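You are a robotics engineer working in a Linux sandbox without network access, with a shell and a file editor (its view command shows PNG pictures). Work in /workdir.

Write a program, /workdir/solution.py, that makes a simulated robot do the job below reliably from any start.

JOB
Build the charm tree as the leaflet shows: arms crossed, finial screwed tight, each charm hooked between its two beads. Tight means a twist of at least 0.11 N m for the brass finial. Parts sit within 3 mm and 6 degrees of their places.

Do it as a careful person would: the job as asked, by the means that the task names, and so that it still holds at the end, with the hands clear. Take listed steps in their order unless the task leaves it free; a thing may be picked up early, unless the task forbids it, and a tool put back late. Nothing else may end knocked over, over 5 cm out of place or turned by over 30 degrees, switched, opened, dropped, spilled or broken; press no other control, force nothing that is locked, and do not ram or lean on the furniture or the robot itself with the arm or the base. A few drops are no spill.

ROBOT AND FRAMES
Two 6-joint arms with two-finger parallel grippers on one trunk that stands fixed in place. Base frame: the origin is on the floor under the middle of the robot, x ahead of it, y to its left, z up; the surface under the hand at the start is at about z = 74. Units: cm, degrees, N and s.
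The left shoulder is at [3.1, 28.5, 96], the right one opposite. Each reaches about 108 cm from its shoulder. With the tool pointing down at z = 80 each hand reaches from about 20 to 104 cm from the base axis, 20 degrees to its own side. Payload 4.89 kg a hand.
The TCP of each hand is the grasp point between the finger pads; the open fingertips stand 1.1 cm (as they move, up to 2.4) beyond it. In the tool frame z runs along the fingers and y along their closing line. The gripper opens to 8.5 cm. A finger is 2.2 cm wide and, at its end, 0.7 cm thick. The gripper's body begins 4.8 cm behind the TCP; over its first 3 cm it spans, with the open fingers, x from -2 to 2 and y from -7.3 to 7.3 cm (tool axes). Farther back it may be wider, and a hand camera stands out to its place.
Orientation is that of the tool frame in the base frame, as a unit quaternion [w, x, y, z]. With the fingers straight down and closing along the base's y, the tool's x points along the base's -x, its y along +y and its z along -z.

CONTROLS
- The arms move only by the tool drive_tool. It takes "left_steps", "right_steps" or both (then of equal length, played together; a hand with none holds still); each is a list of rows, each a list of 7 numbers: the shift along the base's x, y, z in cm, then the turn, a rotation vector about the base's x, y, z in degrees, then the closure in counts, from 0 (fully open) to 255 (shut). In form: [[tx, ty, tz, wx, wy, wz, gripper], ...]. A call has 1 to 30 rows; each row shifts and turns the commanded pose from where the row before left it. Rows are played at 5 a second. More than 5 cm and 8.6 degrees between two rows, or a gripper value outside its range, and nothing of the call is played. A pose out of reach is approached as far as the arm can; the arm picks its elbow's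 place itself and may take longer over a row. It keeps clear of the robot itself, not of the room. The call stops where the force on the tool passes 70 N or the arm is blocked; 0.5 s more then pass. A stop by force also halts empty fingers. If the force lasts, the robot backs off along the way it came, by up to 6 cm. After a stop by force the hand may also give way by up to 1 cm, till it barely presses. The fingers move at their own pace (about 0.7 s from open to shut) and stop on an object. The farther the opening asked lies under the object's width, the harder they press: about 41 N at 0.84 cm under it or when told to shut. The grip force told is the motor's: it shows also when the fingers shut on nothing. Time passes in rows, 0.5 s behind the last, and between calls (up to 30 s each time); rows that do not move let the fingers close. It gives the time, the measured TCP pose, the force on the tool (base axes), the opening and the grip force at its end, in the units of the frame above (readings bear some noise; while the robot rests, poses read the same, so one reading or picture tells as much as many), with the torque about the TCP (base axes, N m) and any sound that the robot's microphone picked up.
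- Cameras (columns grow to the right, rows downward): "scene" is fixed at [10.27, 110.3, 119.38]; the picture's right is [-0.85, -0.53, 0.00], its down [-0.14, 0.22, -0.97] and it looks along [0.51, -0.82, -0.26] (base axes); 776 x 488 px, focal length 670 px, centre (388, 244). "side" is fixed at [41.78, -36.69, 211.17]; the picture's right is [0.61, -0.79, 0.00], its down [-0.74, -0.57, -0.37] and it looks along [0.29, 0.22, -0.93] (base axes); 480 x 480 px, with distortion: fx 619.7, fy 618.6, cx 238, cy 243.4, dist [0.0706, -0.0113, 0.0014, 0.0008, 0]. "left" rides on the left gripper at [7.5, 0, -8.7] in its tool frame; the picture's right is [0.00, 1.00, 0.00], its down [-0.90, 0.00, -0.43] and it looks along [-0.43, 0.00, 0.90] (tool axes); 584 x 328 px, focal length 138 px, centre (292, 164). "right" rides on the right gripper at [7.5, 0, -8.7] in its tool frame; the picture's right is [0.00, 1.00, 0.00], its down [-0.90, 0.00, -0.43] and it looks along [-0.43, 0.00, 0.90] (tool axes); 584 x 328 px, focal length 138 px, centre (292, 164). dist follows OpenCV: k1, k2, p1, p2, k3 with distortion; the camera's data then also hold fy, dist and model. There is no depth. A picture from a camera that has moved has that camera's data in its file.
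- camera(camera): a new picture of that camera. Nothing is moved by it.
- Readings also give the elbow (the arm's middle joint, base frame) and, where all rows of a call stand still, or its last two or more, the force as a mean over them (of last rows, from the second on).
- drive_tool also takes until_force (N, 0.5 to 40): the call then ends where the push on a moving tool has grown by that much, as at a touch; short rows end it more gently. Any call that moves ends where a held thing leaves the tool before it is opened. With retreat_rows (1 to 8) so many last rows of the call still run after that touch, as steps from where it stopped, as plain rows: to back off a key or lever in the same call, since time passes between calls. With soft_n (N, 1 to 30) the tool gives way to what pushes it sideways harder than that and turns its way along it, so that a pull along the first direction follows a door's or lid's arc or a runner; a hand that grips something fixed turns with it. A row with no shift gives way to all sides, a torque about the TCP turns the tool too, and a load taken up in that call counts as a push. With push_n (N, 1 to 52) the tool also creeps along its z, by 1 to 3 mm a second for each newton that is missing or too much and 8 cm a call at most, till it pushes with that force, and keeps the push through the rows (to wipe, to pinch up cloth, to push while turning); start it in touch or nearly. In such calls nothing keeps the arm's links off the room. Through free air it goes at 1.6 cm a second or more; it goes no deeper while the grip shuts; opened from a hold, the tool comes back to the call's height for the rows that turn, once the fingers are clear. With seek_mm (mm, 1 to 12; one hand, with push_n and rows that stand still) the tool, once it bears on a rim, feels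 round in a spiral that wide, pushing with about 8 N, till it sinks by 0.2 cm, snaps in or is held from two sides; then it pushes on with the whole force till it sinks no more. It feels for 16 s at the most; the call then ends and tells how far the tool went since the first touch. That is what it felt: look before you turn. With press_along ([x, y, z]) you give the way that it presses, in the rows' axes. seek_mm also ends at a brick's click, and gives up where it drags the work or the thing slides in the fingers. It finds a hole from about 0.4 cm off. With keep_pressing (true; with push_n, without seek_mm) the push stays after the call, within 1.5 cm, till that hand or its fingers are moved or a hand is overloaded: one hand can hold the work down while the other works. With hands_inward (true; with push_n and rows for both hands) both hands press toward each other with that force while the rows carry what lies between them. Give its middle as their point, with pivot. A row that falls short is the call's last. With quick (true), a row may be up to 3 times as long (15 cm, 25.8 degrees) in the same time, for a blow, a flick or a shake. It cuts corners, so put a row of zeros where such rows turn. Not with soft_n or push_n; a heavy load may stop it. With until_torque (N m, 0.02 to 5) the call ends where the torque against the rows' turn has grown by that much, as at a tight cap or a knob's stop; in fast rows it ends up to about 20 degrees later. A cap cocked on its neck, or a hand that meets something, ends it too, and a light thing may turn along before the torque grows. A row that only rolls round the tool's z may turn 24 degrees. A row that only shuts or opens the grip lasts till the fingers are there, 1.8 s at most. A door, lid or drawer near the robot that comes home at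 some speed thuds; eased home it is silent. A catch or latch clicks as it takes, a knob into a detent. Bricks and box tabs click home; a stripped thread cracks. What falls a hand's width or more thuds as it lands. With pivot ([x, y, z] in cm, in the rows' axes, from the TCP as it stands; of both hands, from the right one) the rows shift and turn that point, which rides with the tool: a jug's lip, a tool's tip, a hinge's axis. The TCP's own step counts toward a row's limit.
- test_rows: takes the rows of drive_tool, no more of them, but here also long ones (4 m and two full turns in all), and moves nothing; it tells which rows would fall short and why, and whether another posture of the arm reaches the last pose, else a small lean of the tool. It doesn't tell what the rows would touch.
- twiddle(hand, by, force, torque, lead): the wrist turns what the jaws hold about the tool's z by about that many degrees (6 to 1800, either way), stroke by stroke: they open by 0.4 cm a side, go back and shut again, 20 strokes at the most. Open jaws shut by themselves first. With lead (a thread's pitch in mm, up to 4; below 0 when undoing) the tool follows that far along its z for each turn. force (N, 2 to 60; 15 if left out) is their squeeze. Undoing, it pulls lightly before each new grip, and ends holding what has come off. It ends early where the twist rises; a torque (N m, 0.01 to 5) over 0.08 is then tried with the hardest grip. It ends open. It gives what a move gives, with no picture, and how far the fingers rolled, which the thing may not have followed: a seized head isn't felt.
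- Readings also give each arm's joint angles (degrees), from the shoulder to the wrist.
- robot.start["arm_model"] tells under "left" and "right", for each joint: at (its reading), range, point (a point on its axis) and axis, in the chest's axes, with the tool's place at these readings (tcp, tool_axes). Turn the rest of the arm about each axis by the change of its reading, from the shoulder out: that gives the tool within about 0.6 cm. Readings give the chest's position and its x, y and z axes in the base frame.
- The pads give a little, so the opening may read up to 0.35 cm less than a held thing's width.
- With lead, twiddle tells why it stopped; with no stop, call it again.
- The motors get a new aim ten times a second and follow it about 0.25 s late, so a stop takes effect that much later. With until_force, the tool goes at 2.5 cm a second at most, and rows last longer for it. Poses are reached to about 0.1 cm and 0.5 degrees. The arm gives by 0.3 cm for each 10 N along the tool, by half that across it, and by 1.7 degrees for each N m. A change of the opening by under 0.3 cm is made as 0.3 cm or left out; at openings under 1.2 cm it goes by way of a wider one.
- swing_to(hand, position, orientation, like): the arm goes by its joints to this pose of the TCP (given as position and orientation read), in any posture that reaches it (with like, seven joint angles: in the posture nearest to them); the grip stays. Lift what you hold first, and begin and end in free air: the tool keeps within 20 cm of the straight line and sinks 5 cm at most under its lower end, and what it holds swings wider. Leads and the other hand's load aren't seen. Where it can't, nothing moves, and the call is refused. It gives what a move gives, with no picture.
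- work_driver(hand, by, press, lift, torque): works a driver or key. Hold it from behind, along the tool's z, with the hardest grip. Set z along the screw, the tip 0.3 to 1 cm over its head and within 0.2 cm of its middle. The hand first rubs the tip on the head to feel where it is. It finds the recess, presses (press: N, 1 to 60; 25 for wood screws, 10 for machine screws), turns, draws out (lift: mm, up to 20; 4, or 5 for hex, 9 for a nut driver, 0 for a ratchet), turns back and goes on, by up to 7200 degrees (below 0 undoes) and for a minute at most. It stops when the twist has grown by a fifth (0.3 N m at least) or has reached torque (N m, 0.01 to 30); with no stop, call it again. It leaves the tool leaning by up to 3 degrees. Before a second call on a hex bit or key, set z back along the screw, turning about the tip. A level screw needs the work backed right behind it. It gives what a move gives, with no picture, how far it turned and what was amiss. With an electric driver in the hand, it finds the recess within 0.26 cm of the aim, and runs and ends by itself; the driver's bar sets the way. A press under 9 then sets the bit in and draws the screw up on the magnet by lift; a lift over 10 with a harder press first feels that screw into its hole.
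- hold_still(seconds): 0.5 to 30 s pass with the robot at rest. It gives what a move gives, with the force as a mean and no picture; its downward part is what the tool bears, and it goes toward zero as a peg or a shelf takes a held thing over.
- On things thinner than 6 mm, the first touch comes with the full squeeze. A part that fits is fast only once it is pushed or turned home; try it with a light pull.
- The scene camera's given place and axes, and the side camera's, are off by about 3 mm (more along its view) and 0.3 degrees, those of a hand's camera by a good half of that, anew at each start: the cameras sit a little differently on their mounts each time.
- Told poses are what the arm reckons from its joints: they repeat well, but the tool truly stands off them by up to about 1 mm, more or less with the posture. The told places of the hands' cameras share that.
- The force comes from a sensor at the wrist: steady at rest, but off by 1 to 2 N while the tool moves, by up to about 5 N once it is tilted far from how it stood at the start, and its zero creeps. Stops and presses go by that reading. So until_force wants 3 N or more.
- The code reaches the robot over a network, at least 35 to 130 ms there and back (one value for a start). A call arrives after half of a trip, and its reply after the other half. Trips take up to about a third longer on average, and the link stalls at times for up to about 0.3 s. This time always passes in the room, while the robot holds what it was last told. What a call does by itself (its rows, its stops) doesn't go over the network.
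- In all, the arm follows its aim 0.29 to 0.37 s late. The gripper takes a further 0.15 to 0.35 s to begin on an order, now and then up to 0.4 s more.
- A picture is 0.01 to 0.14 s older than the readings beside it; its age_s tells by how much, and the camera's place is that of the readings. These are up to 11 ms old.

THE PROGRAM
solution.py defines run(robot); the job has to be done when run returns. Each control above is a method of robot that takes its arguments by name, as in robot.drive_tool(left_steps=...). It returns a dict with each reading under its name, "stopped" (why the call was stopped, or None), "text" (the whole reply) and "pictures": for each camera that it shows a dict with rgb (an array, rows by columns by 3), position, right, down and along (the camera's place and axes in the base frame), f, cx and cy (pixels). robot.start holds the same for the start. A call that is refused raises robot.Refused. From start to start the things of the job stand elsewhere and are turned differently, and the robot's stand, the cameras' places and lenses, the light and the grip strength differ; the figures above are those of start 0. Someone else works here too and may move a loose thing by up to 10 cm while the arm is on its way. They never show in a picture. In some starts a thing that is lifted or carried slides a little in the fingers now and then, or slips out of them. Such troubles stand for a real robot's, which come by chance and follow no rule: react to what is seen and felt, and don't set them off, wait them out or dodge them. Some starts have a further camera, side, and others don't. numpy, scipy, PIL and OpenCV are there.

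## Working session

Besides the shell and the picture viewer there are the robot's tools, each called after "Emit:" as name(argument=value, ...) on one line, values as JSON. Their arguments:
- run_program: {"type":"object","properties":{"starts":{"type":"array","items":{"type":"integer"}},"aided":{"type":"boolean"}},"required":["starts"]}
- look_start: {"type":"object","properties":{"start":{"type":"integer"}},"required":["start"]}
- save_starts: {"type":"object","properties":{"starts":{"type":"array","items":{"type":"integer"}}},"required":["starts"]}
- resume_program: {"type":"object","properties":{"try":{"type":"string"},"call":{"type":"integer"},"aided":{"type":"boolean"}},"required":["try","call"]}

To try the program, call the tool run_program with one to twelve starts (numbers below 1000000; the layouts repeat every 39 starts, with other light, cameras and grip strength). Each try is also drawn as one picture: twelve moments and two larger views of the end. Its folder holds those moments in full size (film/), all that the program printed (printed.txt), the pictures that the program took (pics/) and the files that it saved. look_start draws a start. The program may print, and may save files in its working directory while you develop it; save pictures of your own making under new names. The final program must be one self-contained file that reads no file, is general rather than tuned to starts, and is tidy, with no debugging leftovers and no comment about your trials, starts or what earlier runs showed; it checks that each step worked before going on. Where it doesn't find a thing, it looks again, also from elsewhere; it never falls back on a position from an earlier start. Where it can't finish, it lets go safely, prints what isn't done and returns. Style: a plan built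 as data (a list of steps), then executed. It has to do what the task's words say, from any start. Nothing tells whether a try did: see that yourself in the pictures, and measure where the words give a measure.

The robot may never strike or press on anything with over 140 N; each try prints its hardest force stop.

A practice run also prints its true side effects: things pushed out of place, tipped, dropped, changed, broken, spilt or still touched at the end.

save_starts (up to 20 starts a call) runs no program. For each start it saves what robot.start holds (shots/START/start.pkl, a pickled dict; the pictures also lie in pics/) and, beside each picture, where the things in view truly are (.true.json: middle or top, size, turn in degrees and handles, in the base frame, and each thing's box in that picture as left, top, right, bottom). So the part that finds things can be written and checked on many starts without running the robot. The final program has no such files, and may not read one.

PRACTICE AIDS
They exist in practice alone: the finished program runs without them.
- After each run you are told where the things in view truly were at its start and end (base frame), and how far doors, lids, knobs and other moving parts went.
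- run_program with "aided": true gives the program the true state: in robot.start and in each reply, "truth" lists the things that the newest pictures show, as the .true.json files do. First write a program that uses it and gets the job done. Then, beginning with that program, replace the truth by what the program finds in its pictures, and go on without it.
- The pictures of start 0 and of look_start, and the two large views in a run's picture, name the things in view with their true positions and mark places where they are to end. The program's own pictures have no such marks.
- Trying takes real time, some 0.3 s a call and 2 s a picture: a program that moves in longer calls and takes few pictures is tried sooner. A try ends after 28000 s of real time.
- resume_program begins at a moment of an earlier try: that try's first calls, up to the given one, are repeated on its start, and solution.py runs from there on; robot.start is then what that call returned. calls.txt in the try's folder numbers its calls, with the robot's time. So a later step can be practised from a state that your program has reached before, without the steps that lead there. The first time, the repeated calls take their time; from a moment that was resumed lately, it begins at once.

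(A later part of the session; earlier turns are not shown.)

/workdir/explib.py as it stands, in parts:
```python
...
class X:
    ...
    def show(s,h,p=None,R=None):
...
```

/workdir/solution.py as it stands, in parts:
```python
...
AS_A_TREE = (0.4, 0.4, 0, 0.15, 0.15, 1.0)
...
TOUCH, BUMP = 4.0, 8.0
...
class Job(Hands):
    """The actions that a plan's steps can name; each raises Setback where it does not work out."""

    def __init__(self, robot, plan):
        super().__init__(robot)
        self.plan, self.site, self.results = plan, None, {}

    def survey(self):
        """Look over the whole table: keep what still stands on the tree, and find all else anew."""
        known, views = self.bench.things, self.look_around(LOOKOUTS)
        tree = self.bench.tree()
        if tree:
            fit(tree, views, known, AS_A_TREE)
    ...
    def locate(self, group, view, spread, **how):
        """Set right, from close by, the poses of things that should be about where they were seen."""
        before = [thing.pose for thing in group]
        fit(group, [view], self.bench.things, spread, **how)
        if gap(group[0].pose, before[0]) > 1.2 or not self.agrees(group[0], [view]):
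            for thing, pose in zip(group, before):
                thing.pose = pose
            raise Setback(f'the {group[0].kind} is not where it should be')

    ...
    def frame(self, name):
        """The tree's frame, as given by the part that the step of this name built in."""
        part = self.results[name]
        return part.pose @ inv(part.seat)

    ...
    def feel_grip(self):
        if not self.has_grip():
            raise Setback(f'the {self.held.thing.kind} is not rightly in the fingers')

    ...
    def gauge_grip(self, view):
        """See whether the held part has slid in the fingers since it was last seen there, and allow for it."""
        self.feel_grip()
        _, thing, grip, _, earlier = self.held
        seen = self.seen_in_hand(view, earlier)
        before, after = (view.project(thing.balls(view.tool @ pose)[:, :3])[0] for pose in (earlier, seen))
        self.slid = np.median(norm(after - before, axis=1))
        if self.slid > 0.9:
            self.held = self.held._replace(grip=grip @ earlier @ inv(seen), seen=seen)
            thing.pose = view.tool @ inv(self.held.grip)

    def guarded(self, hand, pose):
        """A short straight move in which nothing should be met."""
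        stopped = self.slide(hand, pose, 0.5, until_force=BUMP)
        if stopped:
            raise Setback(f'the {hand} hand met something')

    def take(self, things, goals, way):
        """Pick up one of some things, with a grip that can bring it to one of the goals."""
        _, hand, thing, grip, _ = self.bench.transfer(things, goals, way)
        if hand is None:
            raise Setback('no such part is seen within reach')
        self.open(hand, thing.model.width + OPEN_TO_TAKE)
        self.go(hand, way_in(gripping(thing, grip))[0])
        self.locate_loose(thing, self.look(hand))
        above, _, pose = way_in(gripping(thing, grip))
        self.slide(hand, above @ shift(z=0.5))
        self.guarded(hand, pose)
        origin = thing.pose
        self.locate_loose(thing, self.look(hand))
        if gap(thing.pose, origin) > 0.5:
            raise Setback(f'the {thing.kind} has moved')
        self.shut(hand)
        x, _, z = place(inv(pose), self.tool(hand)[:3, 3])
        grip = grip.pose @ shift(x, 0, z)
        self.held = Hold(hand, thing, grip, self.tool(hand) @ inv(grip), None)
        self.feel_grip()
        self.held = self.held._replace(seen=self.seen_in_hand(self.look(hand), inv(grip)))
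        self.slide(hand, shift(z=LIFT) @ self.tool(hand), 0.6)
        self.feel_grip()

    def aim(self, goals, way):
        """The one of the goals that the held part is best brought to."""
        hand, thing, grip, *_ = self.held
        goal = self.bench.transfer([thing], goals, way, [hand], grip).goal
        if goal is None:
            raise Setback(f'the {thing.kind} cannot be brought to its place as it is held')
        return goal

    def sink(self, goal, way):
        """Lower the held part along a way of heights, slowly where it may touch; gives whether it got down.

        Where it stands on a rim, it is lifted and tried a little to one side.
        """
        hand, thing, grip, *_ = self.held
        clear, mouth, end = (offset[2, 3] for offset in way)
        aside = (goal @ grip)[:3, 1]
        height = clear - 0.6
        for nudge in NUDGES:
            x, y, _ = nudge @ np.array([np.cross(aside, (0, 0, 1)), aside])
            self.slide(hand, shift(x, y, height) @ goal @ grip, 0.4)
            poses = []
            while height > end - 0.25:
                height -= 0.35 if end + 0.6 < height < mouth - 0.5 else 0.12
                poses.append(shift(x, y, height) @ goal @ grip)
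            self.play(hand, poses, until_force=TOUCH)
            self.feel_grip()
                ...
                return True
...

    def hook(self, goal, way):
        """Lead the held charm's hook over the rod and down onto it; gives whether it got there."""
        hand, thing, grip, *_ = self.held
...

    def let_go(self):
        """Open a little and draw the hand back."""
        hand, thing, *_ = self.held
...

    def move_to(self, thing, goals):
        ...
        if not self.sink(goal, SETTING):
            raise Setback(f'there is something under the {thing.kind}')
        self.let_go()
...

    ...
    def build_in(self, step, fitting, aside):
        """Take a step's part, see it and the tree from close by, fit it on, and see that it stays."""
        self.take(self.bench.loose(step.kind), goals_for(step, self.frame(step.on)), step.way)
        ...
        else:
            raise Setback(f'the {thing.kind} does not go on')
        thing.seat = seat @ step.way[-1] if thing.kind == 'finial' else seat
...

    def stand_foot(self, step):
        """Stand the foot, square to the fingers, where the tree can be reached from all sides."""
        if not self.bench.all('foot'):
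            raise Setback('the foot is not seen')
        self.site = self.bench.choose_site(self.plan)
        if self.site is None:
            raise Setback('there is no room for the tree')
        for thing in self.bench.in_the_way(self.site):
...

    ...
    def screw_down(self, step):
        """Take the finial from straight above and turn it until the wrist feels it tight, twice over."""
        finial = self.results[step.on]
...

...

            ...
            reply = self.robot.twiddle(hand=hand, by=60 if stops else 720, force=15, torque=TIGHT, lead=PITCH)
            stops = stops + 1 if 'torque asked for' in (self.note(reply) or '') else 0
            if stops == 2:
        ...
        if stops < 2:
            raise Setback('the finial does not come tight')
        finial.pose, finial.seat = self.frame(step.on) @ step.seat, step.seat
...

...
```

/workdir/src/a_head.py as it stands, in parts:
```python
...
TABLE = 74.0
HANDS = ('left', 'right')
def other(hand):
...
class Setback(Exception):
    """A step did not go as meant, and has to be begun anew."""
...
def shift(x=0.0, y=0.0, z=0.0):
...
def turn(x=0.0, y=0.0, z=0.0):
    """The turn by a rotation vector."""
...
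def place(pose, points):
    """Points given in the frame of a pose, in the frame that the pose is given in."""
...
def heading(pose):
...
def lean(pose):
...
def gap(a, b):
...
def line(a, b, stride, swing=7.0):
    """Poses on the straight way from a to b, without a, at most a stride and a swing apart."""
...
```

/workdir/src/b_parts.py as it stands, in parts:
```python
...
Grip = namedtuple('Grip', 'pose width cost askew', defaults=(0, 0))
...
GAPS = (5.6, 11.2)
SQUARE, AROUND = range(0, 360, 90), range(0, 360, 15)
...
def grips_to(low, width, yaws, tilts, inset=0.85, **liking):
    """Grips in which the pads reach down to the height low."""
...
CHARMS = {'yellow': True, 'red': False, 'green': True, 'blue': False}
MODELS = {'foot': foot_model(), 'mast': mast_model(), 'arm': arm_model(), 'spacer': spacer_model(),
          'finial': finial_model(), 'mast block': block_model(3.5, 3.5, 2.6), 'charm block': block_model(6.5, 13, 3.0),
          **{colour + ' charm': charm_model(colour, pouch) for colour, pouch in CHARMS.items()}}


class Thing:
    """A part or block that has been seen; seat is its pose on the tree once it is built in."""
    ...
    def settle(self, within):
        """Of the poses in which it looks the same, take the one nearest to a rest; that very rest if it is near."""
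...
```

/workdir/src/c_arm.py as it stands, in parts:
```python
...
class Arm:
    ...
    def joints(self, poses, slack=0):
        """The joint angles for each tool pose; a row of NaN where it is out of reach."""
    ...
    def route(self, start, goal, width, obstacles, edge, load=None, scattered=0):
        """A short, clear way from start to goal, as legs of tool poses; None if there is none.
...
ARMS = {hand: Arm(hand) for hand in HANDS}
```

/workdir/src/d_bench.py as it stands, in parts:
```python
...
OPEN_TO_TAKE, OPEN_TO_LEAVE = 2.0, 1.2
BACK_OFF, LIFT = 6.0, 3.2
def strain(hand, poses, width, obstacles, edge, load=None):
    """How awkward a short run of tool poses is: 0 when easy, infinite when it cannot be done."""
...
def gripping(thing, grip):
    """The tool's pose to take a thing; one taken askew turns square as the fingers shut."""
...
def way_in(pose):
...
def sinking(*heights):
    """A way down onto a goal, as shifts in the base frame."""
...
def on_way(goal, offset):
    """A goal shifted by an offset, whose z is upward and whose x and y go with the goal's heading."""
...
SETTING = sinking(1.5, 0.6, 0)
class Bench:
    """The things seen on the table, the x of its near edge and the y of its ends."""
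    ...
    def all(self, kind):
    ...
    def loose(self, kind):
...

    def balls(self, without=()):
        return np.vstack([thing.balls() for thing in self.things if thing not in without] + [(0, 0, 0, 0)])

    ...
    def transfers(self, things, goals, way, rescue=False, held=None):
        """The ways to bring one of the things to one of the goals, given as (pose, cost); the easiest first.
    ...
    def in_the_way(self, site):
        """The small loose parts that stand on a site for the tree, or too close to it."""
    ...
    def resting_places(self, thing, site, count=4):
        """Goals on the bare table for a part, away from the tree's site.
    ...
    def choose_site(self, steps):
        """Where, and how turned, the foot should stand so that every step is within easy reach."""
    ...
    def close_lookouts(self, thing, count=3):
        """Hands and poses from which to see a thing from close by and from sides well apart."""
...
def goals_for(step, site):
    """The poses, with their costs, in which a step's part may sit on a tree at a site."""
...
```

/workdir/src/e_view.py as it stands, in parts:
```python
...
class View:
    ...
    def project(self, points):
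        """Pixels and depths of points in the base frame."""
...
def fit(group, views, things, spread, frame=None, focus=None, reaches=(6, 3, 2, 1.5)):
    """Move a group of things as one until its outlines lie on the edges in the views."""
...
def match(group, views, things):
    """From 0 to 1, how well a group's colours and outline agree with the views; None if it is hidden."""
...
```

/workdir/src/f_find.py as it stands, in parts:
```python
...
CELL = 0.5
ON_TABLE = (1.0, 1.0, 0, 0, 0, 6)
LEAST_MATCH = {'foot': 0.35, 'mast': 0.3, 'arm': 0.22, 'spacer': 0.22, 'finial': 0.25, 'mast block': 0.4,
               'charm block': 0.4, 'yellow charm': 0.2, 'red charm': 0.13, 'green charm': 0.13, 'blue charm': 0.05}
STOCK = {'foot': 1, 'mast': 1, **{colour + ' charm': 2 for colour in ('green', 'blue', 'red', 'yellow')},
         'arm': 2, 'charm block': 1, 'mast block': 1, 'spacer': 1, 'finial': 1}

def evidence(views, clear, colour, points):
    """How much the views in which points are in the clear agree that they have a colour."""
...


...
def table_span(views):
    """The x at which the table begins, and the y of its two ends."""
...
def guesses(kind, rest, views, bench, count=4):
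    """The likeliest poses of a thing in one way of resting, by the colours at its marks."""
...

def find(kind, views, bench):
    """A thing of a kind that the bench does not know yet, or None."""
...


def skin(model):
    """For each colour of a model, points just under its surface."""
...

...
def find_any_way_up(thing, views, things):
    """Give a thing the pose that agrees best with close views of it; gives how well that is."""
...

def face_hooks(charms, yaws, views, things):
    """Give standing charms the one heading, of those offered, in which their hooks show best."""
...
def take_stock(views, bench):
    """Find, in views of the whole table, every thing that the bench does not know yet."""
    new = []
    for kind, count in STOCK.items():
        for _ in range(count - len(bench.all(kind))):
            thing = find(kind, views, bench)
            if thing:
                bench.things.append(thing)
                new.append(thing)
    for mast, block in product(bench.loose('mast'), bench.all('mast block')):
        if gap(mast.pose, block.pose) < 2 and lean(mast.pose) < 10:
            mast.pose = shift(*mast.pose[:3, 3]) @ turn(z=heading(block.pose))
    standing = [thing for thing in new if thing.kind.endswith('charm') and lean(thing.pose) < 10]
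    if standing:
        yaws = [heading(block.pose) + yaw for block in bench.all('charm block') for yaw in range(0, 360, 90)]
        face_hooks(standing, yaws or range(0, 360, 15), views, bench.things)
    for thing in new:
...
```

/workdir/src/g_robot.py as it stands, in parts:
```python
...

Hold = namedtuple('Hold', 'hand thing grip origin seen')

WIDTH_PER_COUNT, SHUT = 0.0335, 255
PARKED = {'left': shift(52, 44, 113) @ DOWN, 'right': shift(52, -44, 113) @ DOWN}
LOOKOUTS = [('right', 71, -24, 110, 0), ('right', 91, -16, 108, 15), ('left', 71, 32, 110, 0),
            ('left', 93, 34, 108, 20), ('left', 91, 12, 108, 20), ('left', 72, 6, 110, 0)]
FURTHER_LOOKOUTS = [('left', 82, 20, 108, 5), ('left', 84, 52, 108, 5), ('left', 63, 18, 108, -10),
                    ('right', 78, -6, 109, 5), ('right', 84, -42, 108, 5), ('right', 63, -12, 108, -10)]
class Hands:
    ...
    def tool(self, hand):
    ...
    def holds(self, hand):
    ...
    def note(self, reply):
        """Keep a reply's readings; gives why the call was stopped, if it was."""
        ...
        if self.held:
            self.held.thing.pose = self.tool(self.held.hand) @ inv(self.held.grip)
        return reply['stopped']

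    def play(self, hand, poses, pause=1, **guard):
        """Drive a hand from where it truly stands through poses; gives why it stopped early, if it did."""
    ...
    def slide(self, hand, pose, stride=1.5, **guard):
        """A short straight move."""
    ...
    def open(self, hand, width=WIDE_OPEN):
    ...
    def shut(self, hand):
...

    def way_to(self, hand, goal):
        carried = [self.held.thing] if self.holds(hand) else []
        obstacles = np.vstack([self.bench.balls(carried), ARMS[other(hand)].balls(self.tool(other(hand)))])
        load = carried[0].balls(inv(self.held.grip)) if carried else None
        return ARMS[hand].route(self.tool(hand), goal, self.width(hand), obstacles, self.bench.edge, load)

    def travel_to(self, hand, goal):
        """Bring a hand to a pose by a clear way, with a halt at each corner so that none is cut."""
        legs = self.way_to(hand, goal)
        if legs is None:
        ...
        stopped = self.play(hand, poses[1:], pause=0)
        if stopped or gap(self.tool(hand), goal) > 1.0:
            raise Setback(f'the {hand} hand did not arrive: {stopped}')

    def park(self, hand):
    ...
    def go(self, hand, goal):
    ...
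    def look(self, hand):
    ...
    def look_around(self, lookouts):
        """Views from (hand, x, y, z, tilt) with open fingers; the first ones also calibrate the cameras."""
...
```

```bash
cd /workdir && cat runs/013_start*/log.txt | grep "  locate" | grep -v SETBACK | awk '{for(i=1;i<=NF;i++) if($i=="err"){k=$(i-1); if(k=="charm")k=$(i-2)}; print k,$NF}' | sort | python3 -c "
import sys,collections,numpy as np
d=collections.defaultdict(list)
for l in sys.stdin:
    k,v=l.split(); d[k].append(float(v))
for k,v in d.items(): print(k,len(v),np.percentile(v,[0,2,10,50,90]).round(2))
"
python3 - <<'EOF'
import re
p='/workdir/src/g_robot.py'; s=open(p).read()
s=s.replace("Hold = namedtuple('Hold', 'hand thing grip origin seen')","Hold = namedtuple('Hold', 'hand thing grip seen')")
s=s.replace("inv(self.held.grip)\n        return reply","inv(self.held.grip.pose)\n        return reply")
s=s.replace('''    def way_to(self, hand, goal):
        carried = [self.held.thing] if self.holds(hand) else []
        obstacles = np.vstack([self.bench.balls(carried), ARMS[other(hand)].balls(self.tool(other(hand)))])
        load = carried[0].balls(inv(self.held.grip)) if carried else None
        return ARMS[hand].route(self.tool(hand), goal, self.width(hand), obstacles, self.bench.edge, load)
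''','''    def guarded(self, hand, pose):
        """A short straight move in which nothing should be met."""
        if self.slide(hand, pose, 0.5, until_force=BUMP):
            raise Setback(f'the {hand} hand met something')

    def way(self, hand, start, goal, beside, hold=None):
        """A clear way for a hand, empty or with a hold, while the other hand stands at beside."""
        obstacles = np.vstack([self.bench.balls([hold.thing] if hold else []), ARMS[other(hand)].balls(beside)])
        if hold:
            load = hold.thing.balls(inv(hold.grip.pose))
            return ARMS[hand].route(start, goal, hold.grip.width, obstacles, self.bench.edge, load)
        return ARMS[hand].route(start, goal, self.width(hand), obstacles, self.bench.edge)
''')
s=s.replace("legs = self.way_to(hand, goal)","legs = self.way(hand, self.tool(hand), goal, self.tool(other(hand)), self.held if self.holds(hand) else None)")
s=s.replace("WIDTH_PER_COUNT, SHUT = 0.0335, 255\n","WIDTH_PER_COUNT, SHUT = 0.0335, 255\nTOUCH, BUMP = 4.0, 8.0\n")
s=s.replace('''        if stopped or gap(self.tool(hand), goal) > 1.0:
            raise Setback(f'the {hand} hand did not arrive: {stopped}')''','''        if stopped or gap(self.tool(hand), goal) > 1.0:
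            raise Setback(f'the {hand} hand did not arrive ({stopped or "out of reach"})')''')
open(p,'w').write(s)

p='/workdir/src/f_find.py'; s=open(p).read()
old=s[s.index("def find(kind, views, bench):"):s.index("def skin(model):")]
new='''def suspects(kind, rests, views, bench):
    """What may be a thing of a kind that the bench does not know yet, as (match, thing), the likeliest first."""
    found = []
    for rest in rests:
        for pose in guesses(kind, rest, views, bench):
            thing = Thing(kind, pose)
            fit([thing], views, bench.things, ON_TABLE, shift(*thing.middle()), reaches=(4, 2))
            found.append((match([thing], views, bench.things) or 0, thing))
    return sorted(found, key=lambda option: -option[0])


def find(kind, views, bench):
    """A thing of a kind, standing in its usual way, that the bench does not know yet; or None."""
    found = suspects(kind, MODELS[kind].rests[:1], views, bench)
    return next((thing for agreement, thing in found if agreement > LEAST_MATCH[kind]), None)


def agrees(thing, views, things):
    """Whether the views leave it open that a thing is where it is thought to be."""
    agreement = match([thing], views, things)
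    return agreement is None or agreement > LEAST_MATCH[thing.kind]


def still_built(tree, views, bench):
    """Those parts of the tree that the views show, wherever it stands now.

    Of the stacked parts, only those above the highest one that is seen can have come off.
    """
    def stand(frame):
        for thing in tree:
            thing.pose = frame @ thing.seat
        return match(tree, views, []) or 0

    foot, frame = find('foot', views, bench), tree[0].pose @ inv(tree[0].seat)
    if foot and len(tree) > 1 and gap(foot.pose, frame) > 0.8:
        frame = shift(*foot.pose[:3, 3]) @ turn(z=heading(frame))
        stand(frame @ turn(z=max(range(-45, 46, 3), key=lambda yaw: stand(frame @ turn(z=yaw)) - abs(yaw) / 1000)))
    fit(tree, views, tree, AS_A_TREE)
    charms = [thing for thing in tree if thing.kind.endswith('charm')]
    stack = sorted(set(tree) - set(charms), key=lambda thing: thing.seat[2, 3])
    while stack and not agrees(stack[-1], views, tree):
        stack.pop()
    return stack + [thing for thing in charms if agrees(thing, views, tree)]


'''
s=s.replace(old,new)
s=s.replace("ON_TABLE = (1.0, 1.0, 0, 0, 0, 6)\n","ON_TABLE = (1.0, 1.0, 0, 0, 0, 6)\nAS_A_TREE = (0.4, 0.4, 0, 0.15, 0.15, 1.0)\n")
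s=s.replace('''    for mast, block in product(bench.loose('mast'), bench.all('mast block')):
        if gap(mast.pose, block.pose) < 2 and lean(mast.pose) < 10:''','''    for mast, block in product(bench.loose('mast'), bench.all('mast block')):
        if gap(mast.pose, block.pose) < 2:''')
s=s.replace("standing = [thing for thing in new if thing.kind.endswith('charm') and lean(thing.pose) < 10]\n    if standing:","charms = [thing for thing in new if thing.kind.endswith('charm')]\n    if charms:")
s=s.replace("face_hooks(standing, yaws","face_hooks(charms, yaws")
open(p,'w').write(s)
EOF
cat > src/h_job.py <<'EOF'


# ---------------------------------------------------------------------------------------------------
# Keeping track of the things on the table
# ---------------------------------------------------------------------------------------------------

CLOSE_MATCH = 0.33
BULKY = ('foot', 'mast block', 'charm block')


class Watch(Hands):
    """The hands as observers. handled is the part last reached for, whose pose a setback puts in doubt."""

    def __init__(self, robot):
        super().__init__(robot)
        self.handled = None

    def survey(self):
        """Look over the whole table, and then from close by at each part that is not plainly where it was."""
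        views, former = self.look_around(LOOKOUTS), self.bench.things
        fresh = Bench((), *table_span(views))
        tree = [thing for thing in self.bench.tree() if thing is not self.handled]
        fresh.things = still_built(tree, views, fresh) if tree else []
        take_stock(views, fresh)
        if fresh.missing():
            views += self.look_around(FURTHER_LOOKOUTS)
            take_stock(views, fresh)
        sure, unsure = Bench((), fresh.edge, fresh.ends), []
        for thing in fresh.things:
            same = [old for old in former if old.kind == thing.kind and norm(old.middle() - thing.middle()) < 0.7
                    and old is not self.handled and old not in sure.things]
            if same or thing.kind in BULKY or not former:
                sure.things.append(same[0] if same else thing)
            else:
                unsure.append(thing)
        unsure = [old for old in former if old not in sure.things and old.kind in sure.missing()] + unsure
        self.bench = Bench(sure.things + unsure, sure.edge, sure.ends)
        for thing in unsure:
            if thing.kind in sure.missing() and (thing.kind.endswith('block') or self.study(thing, sure.things)):
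                sure.things.append(thing)
            else:
                self.bench.things.remove(thing)
        for kind in sure.missing():
            self.seek(kind, views)

    def seek(self, kind, views):
        """Look from close by at the few places where a missing part, maybe fallen, seems to show."""
        tried = []
        for _, thing in suspects(kind, MODELS[kind].rests, views, self.bench):
            if len(tried) < 4 and all(norm(thing.middle() - middle) > 2.0 for middle in tried):
                tried.append(thing.middle())
                if self.study(thing, self.bench.things):
                    self.bench.things.append(thing)
                    return

    def study(self, thing, things):
        """Look at a part from several sides and set its pose right; gives whether it is there at all."""
        views, expected, middle = [], thing.pose, thing.middle()
        for hand, pose in self.bench.close_lookouts(thing):
            with suppress(Setback):
                self.go(hand, pose)
                self.open(hand)
                views.append(self.look(hand))
        if len(views) < 2 or find_any_way_up(thing, views, things) < CLOSE_MATCH:
            return False
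        if thing.seat is not None and norm(thing.middle() - middle) < 0.7:
            thing.pose = expected
        else:
            thing.seat = None
            thing.settle(0.35)
        return True

    def locate(self, group, view, spread, **how):
        """Set right, from close by, the poses of things that should be about where they were seen."""
        before = [thing.pose for thing in group]
        fit(group, [view], self.bench.things, spread, **how)
        if gap(group[0].pose, before[0]) > 1.2 or not agrees(group[0], [view], self.bench.things):
            for thing, pose in zip(group, before):
                thing.pose = pose
            raise Setback(f'the {group[0].kind} is not where it should be')

    def locate_loose(self, thing, view):
        turning = 2 if thing.kind == 'arm' or lean(thing.pose) > 45 else 0
        self.locate([thing], view, (0.4, 0.4, 0, 0, 0, turning), frame=shift(*thing.middle()))

    def locate_tree(self, part, view, focus):
        """See where the tree stands, most exactly one part of it near a point."""
        tree = [part] + [thing for thing in self.bench.tree() if thing is not part]
        self.locate(tree, view, AS_A_TREE, frame=shift(*focus), focus=focus)
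        if part.kind == 'arm':
            self.locate([part], view, (0.2, 0.2, 0.05, 0, 0.7, 1.5), frame=part.pose @ shift(z=0.7), focus=focus,
                        reaches=(3, 1.5))

    def seen_in_hand(self, view, guess, slips=(0,)):
        """How well the held part shows, and its pose in the tool's frame, if it slid down by about one of slips."""
        thing = self.held.thing
        upright = shift(*place(view.tool, (0, 0, 1.4))) @ turn(z=heading(view.tool @ turn(z=90)) - 90)
        spread = (0.1, 0.03, 0.4, 0.3, 0.5 if thing.kind in ('spacer', 'finial') else 2, 0.3)
        known, tried = thing.pose, []
        for slip in slips:
            thing.pose = shift(z=-slip) @ view.tool @ guess
            fit([thing], [view], self.bench.things, spread, upright, thing.pose[:3, 3], (8, 4, 2, 1.5))
            agreement = match([thing], [view], self.bench.things) or 0
            tried.append((agreement * (0.9 if slip else 1), inv(view.tool) @ thing.pose))
        thing.pose = known
        return max(tried, key=lambda option: option[0])

    def has_grip(self):
        return abs(self.width(self.held.hand) - self.held.grip.width) < 0.4

    def feel_grip(self):
        if not self.has_grip():
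            raise Setback(f'the {self.held.thing.kind} is not rightly in the fingers')

    def gauge_grip(self, view, slips=(0, 0.8, 1.6, 2.4, 3.2)):
        """See whether the held part has slid in the fingers since it was last seen there, and allow for it."""
        self.feel_grip()
        _, thing, grip, earlier = self.held
        _, seen = self.seen_in_hand(view, earlier, slips)
        before, after = (view.project(thing.balls(view.tool @ pose)[:, :3])[0] for pose in (earlier, seen))
        if np.median(norm(after - before, axis=1)) > 0.9:
            self.held = self.held._replace(grip=grip._replace(pose=grip.pose @ earlier @ inv(seen)), seen=seen)
            thing.pose = view.tool @ inv(self.held.grip.pose)


# ---------------------------------------------------------------------------------------------------
# The job: taking a part, bringing it to its place, and checking it there
# ---------------------------------------------------------------------------------------------------

NUDGES = sorted(((0.16 * (i + k % 2 / 2), 0.14 * k) for i in range(-4, 4) for k in range(-2, 3)),
                key=lambda nudge: np.hypot(nudge[0], 1.5 * nudge[1]))[:27]
TIGHT, PITCH = 0.2, 1.0
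TRIES = 6


class Job(Watch):
    """The actions that a plan's steps can name; each raises Setback where it does not work out.

    results holds, for each step that is done, the part that it built in.
    """

    def __init__(self, robot, plan):
        super().__init__(robot)
        self.plan, self.site, self.results = plan, None, {}

    def frame(self, name):
        """The tree's frame, as given by the part that the step of this name built in."""
        part = self.results[name]
        return part.pose @ inv(part.seat)

    def tool_for(self, pose):
        """The tool's pose that gives the held part a pose."""
        return pose @ self.held.grip.pose

    def choose(self, things, goals, way, rescue=False):
        """The easiest transfer that also has a clear way through the air, or None."""
        for transfer in islice(self.bench.transfers(things, goals, way, rescue, self.held), 8):
            _, hand, thing, grip, goal = transfer
            start = self.tool(hand) if self.held else shift(z=LIFT) @ thing.pose @ grip.pose
            if self.way(hand, start, on_way(goal, way[0]) @ grip.pose, PARKED[other(hand)], Hold(hand, thing, grip, None)):
                return transfer
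        return None

    def aim(self, goals, way):
        """The one of the goals that the held part is best brought to."""
        transfer = self.choose([self.held.thing], goals, way)
        if transfer is None:
            raise Setback(f'the {self.held.thing.kind} cannot be brought to its place as it is held')
        return transfer.goal

    def take(self, transfer):
        """Grip a part and lift it clear, farther if it slides on the way up."""
        _, hand, thing, grip, _ = transfer
        self.handled = thing
        self.open(hand, grip.width + OPEN_TO_TAKE)
        self.go(hand, way_in(gripping(thing, grip))[0])
        self.locate_loose(thing, self.look(hand))
        above, _, pose = way_in(gripping(thing, grip))
        self.slide(hand, above @ shift(z=0.5))
        self.guarded(hand, pose)
        before = thing.pose
        self.locate_loose(thing, self.look(hand))
        if gap(thing.pose, before) > 0.5:
            raise Setback(f'the {thing.kind} has moved')
        self.shut(hand)
        x, _, z = place(inv(pose), self.tool(hand)[:3, 3])
        self.held = Hold(hand, thing, Grip(grip.pose @ shift(x, 0, z), grip.width), None)
        self.feel_grip()
        self.held = self.held._replace(seen=self.seen_in_hand(self.look(hand), inv(self.held.grip.pose))[1])
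        height = thing.middle()[2] + LIFT
        for _ in range(3):
            if thing.middle()[2] < height - 0.3:
                self.slide(hand, shift(z=height - thing.middle()[2]) @ self.tool(hand), 0.6)
                self.gauge_grip(self.look(hand))

    def let_go(self):
        """Open a little and draw the hand back."""
        hand, _, grip, _ = self.held
        self.open(hand, grip.width + OPEN_TO_LEAVE)
        self.guarded(hand, way_in(self.tool(hand))[0])

    def set_down(self, goals):
        """Bring the held part to one of some goals on the bare table, and see that it rests there."""
        hand, thing, *_ = self.held
        goal = self.aim(goals, SETTING)
        self.go(hand, self.tool_for(SETTING[0] @ goal))
        self.gauge_grip(self.look(hand))
        self.slide(hand, self.tool_for(SETTING[1] @ goal), 0.4, until_force=BUMP)
        self.slide(hand, self.tool_for(shift(z=-0.25) @ goal), 0.12, until_force=TOUCH)
        self.feel_grip()
        if thing.pose[2, 3] > goal[2, 3] + 0.7:
            self.slide(hand, shift(z=1.5) @ self.tool(hand), 0.5)
            raise Setback(f'there is something under the {thing.kind}')
        self.let_go()
        thing.settle(np.inf)
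        self.locate_loose(thing, self.look(hand))

    def move_aside(self, things):
        """Stand one of some parts on open ground, the right way up."""
        for thing in things:
            goals = self.bench.resting_places(thing, self.site)
            transfer = self.choose([thing], goals, SETTING, rescue=True)
            if transfer:
                self.take(transfer)
                return self.set_down(goals)
        raise Setback('no such part is seen within reach')

    def fetch(self, kind, goals, way):
        """Take a part so that it can be brought to one of the goals, by way of open ground if need be.

        One that has fallen over comes first.
        """
        for _ in range(4):
            things = [thing for thing in self.bench.loose(kind) if lean(thing.pose) > 10] or self.bench.loose(kind)
            transfer = self.choose(things, goals, way)
            if transfer:
                return self.take(transfer)
            self.move_aside(things)
        raise Setback(f'the {kind} cannot be taken as it has to be')

    def sink(self, goal, way):
        """Lower the held part along a way of heights, slowly where it may touch; gives whether it got down.

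        Where it stands on a rim, it is lifted and tried a little to one side.
        """
        hand, thing, *_ = self.held
        clear, mouth, end = (offset[2, 3] for offset in way)
        aside = self.tool_for(goal)[:3, 1]
        height, home = clear - 0.6, goal[2, 3] + end + min(0.45, (mouth - end) / 2)
        for nudge in NUDGES:
            x, y, _ = nudge @ np.array([np.cross(aside, (0, 0, 1)), aside])
            self.slide(hand, self.tool_for(shift(x, y, height) @ goal), 0.4)
            poses = []
            while height > end - 0.25:
                height -= 0.35 if end + 0.6 < height < mouth - 0.5 else 0.12
                poses.append(self.tool_for(shift(x, y, height) @ goal))
            self.play(hand, poses, until_force=TOUCH)
            self.feel_grip()
            if thing.pose[2, 3] > home:
                self.gauge_grip(self.look(hand), (0,))
            if thing.pose[2, 3] <= home:
                return True
            height = thing.pose[2, 3] - goal[2, 3] + 0.5
            self.slide(hand, self.tool_for(shift(x, y, height) @ goal), 0.3)
        self.slide(hand, self.tool_for(shift(z=clear) @ goal), 0.5)
        return False

    def hook(self, goal, way):
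        """Lead the held charm's hook over the rod and down onto it; gives whether it got there."""
        hand, thing, *_ = self.held
        corners = [self.tool_for(goal @ offset) for offset in way]
        for stretch, stride in ((corners[1:2], 0.4), (corners[2:], 0.18)):
            poses = [pose for a, b in zip([self.tool(hand)] + stretch, stretch) for pose in line(a, b, stride)]
            if self.play(hand, poses, until_force=TOUCH):
                break
        self.feel_grip()
        if gap(thing.pose, goal) < 0.65:
            return True
        reached = np.argmin([gap(self.tool(hand), corner) for corner in corners[:-1]])
        for corner in corners[reached::-1]:
            self.slide(hand, corner, 0.3)
        return False

    def build_in(self, step, fitting):
        """Take a step's part, see it and the tree from close by, fit it on, and see that it stays."""
        self.fetch(step.kind, goals_for(step, self.frame(step.on)), step.way)
        hand, thing, *_ = self.held
        seat = inv(self.frame(step.on)) @ self.aim(goals_for(step, self.frame(step.on)), step.way)
        for _ in range(2):
            for up, aside in step.looks:
                goal = self.frame(step.on) @ seat
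                self.go(hand, self.tool_for(shift(z=up) @ goal @ step.way[0]) @ shift(y=aside))
                view = self.look(hand)
                self.gauge_grip(view)
                self.locate_tree(self.results[step.on], view, (goal @ step.way[1])[:3, 3])
            goal = self.frame(step.on) @ seat
            self.slide(hand, self.tool_for(goal @ step.way[0]), 0.7)
            self.results[step.name], thing.seat = thing, seat
            if fitting(goal, step.way):
                break
            thing.seat = None
        else:
            raise Setback(f'the {thing.kind} does not go on')
        self.let_go()
        thing.pose = self.frame(step.on) @ seat
        self.locate([thing], self.look(hand), (0.2, 0.2, 0.2, 0, 0, 0), reaches=(3, 1.5))
        thing.pose = self.frame(step.on) @ seat

    def stand_foot(self, step):
        """Stand the foot, square to the fingers, where the tree can be reached from all sides."""
        if not self.bench.all('foot'):
            raise Setback('the foot is not seen')
        self.site = self.bench.choose_site(self.plan)
        if self.site is None:
            raise Setback('there is no room for the tree')
        for thing in self.bench.in_the_way(self.site):
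            self.move_aside([thing])
        self.fetch('foot', goals_for(step, self.site), step.way)
        foot = self.held.thing
        self.set_down(goals_for(step, self.site))
        self.results[step.name], foot.seat = foot, turn(z=90 * round(heading(inv(self.site) @ foot.pose) / 90))

    def put_on(self, step):
        self.build_in(step, self.sink)

    def hang(self, step):
        self.build_in(step, self.hook)

    def screw_down(self, step):
        """Take the finial from straight above and turn it until the wrist feels it tight, twice over."""
        finial = self.handled = self.results[step.on]

        def effort(option):
            hand, pose, width = option[0], finial.pose @ option[1].pose, option[1].width + OPEN_TO_TAKE
            cost = strain(hand, way_in(pose), width, self.bench.balls(), self.bench.edge)
            return cost + np.nan_to_num(abs(ARMS[hand].joints(pose)[0, 5])) / 90 + gap(self.tool(hand), pose) / 50

        hand, grip = min(product(HANDS, grips_to(0.35, 2.95, AROUND, [0])), key=effort)
        self.open(hand, grip.width + OPEN_TO_TAKE)
        self.go(hand, way_in(finial.pose @ grip.pose)[0])
        self.locate_tree(finial, self.look(hand), finial.pose[:3, 3])
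        above, _, pose = way_in(shift(*finial.pose[:3, 3]) @ turn(z=heading(finial.pose)) @ grip.pose)
        self.slide(hand, above @ shift(z=0.5))
        self.guarded(hand, pose)
        stops = 0
        for _ in range(7):
            reply = self.robot.twiddle(hand=hand, by=60 if stops else 720, force=15, torque=TIGHT, lead=PITCH)
            stops = stops + 1 if 'torque asked for' in (self.note(reply) or '') else 0
            if stops == 2:
                break
        self.guarded(hand, way_in(self.tool(hand))[0])
        if stops < 2:
            raise Setback('the finial does not come tight')
        finial.pose, finial.seat = self.frame(step.on) @ step.seat, step.seat
        self.locate_tree(finial, self.look(hand), finial.pose[:3, 3])
        self.results[step.name] = finial

    def inspect(self, step):
        """Look over the finished tree."""
        self.review()
        if self.undone() == [step]:
            self.results[step.name] = self.results[step.on]

    def review(self):
        """Survey the table; a step whose part is not seen in its place is no longer done."""
        self.survey()
        self.results = {name: part for name, part in self.results.items() if part in self.bench.tree()}
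        if 'foot' in self.results:
            self.site = self.frame('foot')

    def undone(self):
        return [step for step in self.plan if step.name not in self.results]

    def unload(self):
        """Set down what is held, on open ground if that can be, and draw the hands back."""
        if self.held:
            self.play(self.held.hand, [], pause=3)
        if self.held and self.has_grip() and self.held.thing.seat is None:
            with suppress(Setback):
                self.set_down(self.bench.resting_places(self.held.thing, self.site))
        if self.held:
            hand, thing, grip, _ = self.held
            if self.width(hand) > 0.3:
                drop = (thing.balls()[:, 2] - thing.balls()[:, 3]).min() - TABLE
                self.slide(hand, shift(z=-max(drop, 0)) @ self.tool(hand), 0.4, until_force=TOUCH)
            elif thing.seat is None:
                self.bench.things.remove(thing)
            self.open(hand, max(self.width(hand), grip.width) + OPEN_TO_LEAVE)
        if self.handled and self.handled.seat is not None and self.handled is not self.results.get('foot'):
            self.handled.pose = self.frame('foot') @ self.handled.seat
        for hand in HANDS:
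            if gap(self.tool(hand), PARKED[hand]) > 2:
                self.slide(hand, self.tool(hand) @ shift(z=-4), 0.5, until_force=BUMP)

    def carry_out(self):
        """Do the steps in their order, each anew after a setback, and end with both hands empty and clear."""
        mishaps, tries, upset = (Setback, self.robot.Refused), Counter(), True
        while upset or self.undone():
            name = 'looking round' if upset else self.undone()[0].name
            tries[name] += 1
            if tries[name] > TRIES:
                break
            try:
                if upset:
                    self.unload()
                    self.review()
                    tries[name], upset = 0, False
                else:
                    self.handled = None
                    self.undone()[0].action(self, self.undone()[0])
            except mishaps as mishap:
                print(f'{name}: {mishap}')
                upset = True
        with suppress(*mishaps):
            self.unload()
        for hand in HANDS:
            with suppress(*mishaps):
                self.park(hand)
EOF
cat > src/y_plan.py <<'EOF'


# ---------------------------------------------------------------------------------------------------
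# The plan, in the leaflet's order. A step has an action, the kind of part, the step whose part carries
# it, its seat in the tree's frame, the way to that seat, and the places (up, aside) from the start of
# that way at which the hand stops to look.
# ---------------------------------------------------------------------------------------------------

Step = namedtuple('Step', 'name action kind on seat way looks', defaults=(None,) * 5)

LOWER, UPPER = shift(z=16.1), shift(z=21.5) @ turn(z=90)
HOOKING = [shift(-4, 0, 2.4), shift(-0.7, 0, 2.4), shift(-0.25, 0, 1.95), shift(0, 0, 1.4), shift(0, 0, 0.1)]
BESIDE, ABOVE = [(0, 3.5)], [(3, 0), (0, 0)]


def hanging(name, colour, arm, along):
    """The step that hangs a charm so far along an arm."""
    hub, facing = {'lower arm': (LOWER, 90), 'upper arm': (UPPER, -90)}[arm]
    return Step(name, Job.hang, colour + ' charm', arm, hub @ shift(along, 0, 0.33) @ turn(z=facing), HOOKING, [(0, 0)])


PLAN = [
    Step('foot', Job.stand_foot, 'foot', None, np.eye(4), SETTING),
    Step('mast', Job.put_on, 'mast', 'foot', shift(z=1.7), sinking(3.2, 1.9, 0), ABOVE),
    Step('lower arm', Job.put_on, 'arm', 'mast', LOWER, sinking(9.0, 6.65, 1.0), BESIDE),
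    Step('spacer', Job.put_on, 'spacer', 'mast', shift(z=17.5), sinking(7.6, 5.25, 0), BESIDE),
    Step('upper arm', Job.put_on, 'arm', 'mast', UPPER, sinking(3.6, 1.25, 0), BESIDE),
    Step('finial', Job.put_on, 'finial', 'mast', shift(z=23.5), sinking(1.6, 0.5, 0), BESIDE),
    Step('finial tight', Job.screw_down, on='finial', seat=shift(z=22.9)),
    hanging('first yellow charm', 'yellow', 'lower arm', GAPS[0]),
    hanging('second yellow charm', 'yellow', 'lower arm', -GAPS[0]),
    hanging('first red charm', 'red', 'lower arm', GAPS[1]),
    hanging('second red charm', 'red', 'lower arm', -GAPS[1]),
    hanging('first green charm', 'green', 'upper arm', GAPS[0]),
    hanging('second green charm', 'green', 'upper arm', -GAPS[0]),
    hanging('first blue charm', 'blue', 'upper arm', GAPS[1]),
    hanging('second blue charm', 'blue', 'upper arm', -GAPS[1]),
    Step('inspection', Job.inspect, on='foot'),
]


def run(robot):
    job = Job(robot, PLAN)
    job.carry_out()
    undone = [step.name for step in job.undone()]
    print('Not done: ' + ', '.join(undone) if undone else 'The charm tree is built.')
EOF
python3 - <<'EOF'
p='/workdir/src/d_bench.py'; s=open(p).read()
s=s.replace('''    def balls(self, without=()):
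        return np.vstack([thing.balls()''','''    def missing(self):
        """The kind of each thing that should be there and is not."""
        return [kind for kind, count in STOCK.items() for _ in range(count - len(self.all(kind)))]

    def balls(self, without=()):
        return np.vstack([thing.balls()''')
open(p,'w').write(s)
p='/workdir/src/f_find.py'; s=open(p).read()
st=s[s.index("STOCK = {"):s.index("def evidence")]
s=s.replace(st,"\n\n")
s=s.replace('''    for kind, count in STOCK.items():
        for _ in range(count - len(bench.all(kind))):
            thing = find(kind, views, bench)
            if thing:
                bench.things.append(thing)
                new.append(thing)
''','''    for kind in bench.missing():
        thing = find(kind, views, bench)
        if thing:
            bench.things.append(thing)
            new.append(thing)
''')
open(p,'w').write(s)
p='/workdir/src/b_parts.py'; s=open(p).read()
s=s.replace("for colour, pouch in CHARMS.items()}}\n","for colour, pouch in CHARMS.items()}}\n"+st.rstrip()+"\n")
open(p,'w').write(s)
EOF
sed -n 1,16p src/f_find.py; grep -n -A3 "^STOCK" src/b_parts.py
```

```text
arm 243 [0.36 0.38 0.43 0.54 0.65]
blue 66 [0.29 0.29 0.33 0.47 0.56]
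finial 55 [0.69 0.7  0.71 0.78 0.84]
foot 52 [0.45 0.47 0.66 0.72 0.77]
green 66 [0.4  0.42 0.48 0.58 0.63]
mast 80 [-1.    0.62  0.66  0.77  0.82]
red 66 [0.35 0.38 0.46 0.56 0.62]
spacer 33 [0.48 0.52 0.68 0.77 0.8 ]
yellow 73 [0.4  0.44 0.48 0.56 0.61]


# ---------------------------------------------------------------------------------------------------
# Finding things on the table
# ---------------------------------------------------------------------------------------------------

CELL = 0.5
ON_TABLE = (1.0, 1.0, 0, 0, 0, 6)
AS_A_TREE = (0.4, 0.4, 0, 0.15, 0.15, 1.0)
LEAST_MATCH = {'foot': 0.35, 'mast': 0.3, 'arm': 0.22, 'spacer': 0.22, 'finial': 0.25, 'mast block': 0.4,
               'charm block': 0.4, 'yellow charm': 0.2, 'red charm': 0.13, 'green charm': 0.13, 'blue charm': 0.05}


def evidence(views, clear, colour, points):
    """How much the views in which points are in the clear agree that they have a colour."""
    total, weight = 0, 0.4
197:STOCK = {'foot': 1, 'mast': 1, **{colour + ' charm': 2 for colour in ('green', 'blue', 'red', 'yellow')},
198-         'arm': 2, 'charm block': 1, 'mast block': 1, 'spacer': 1, 'finial': 1}
199-
200-
```

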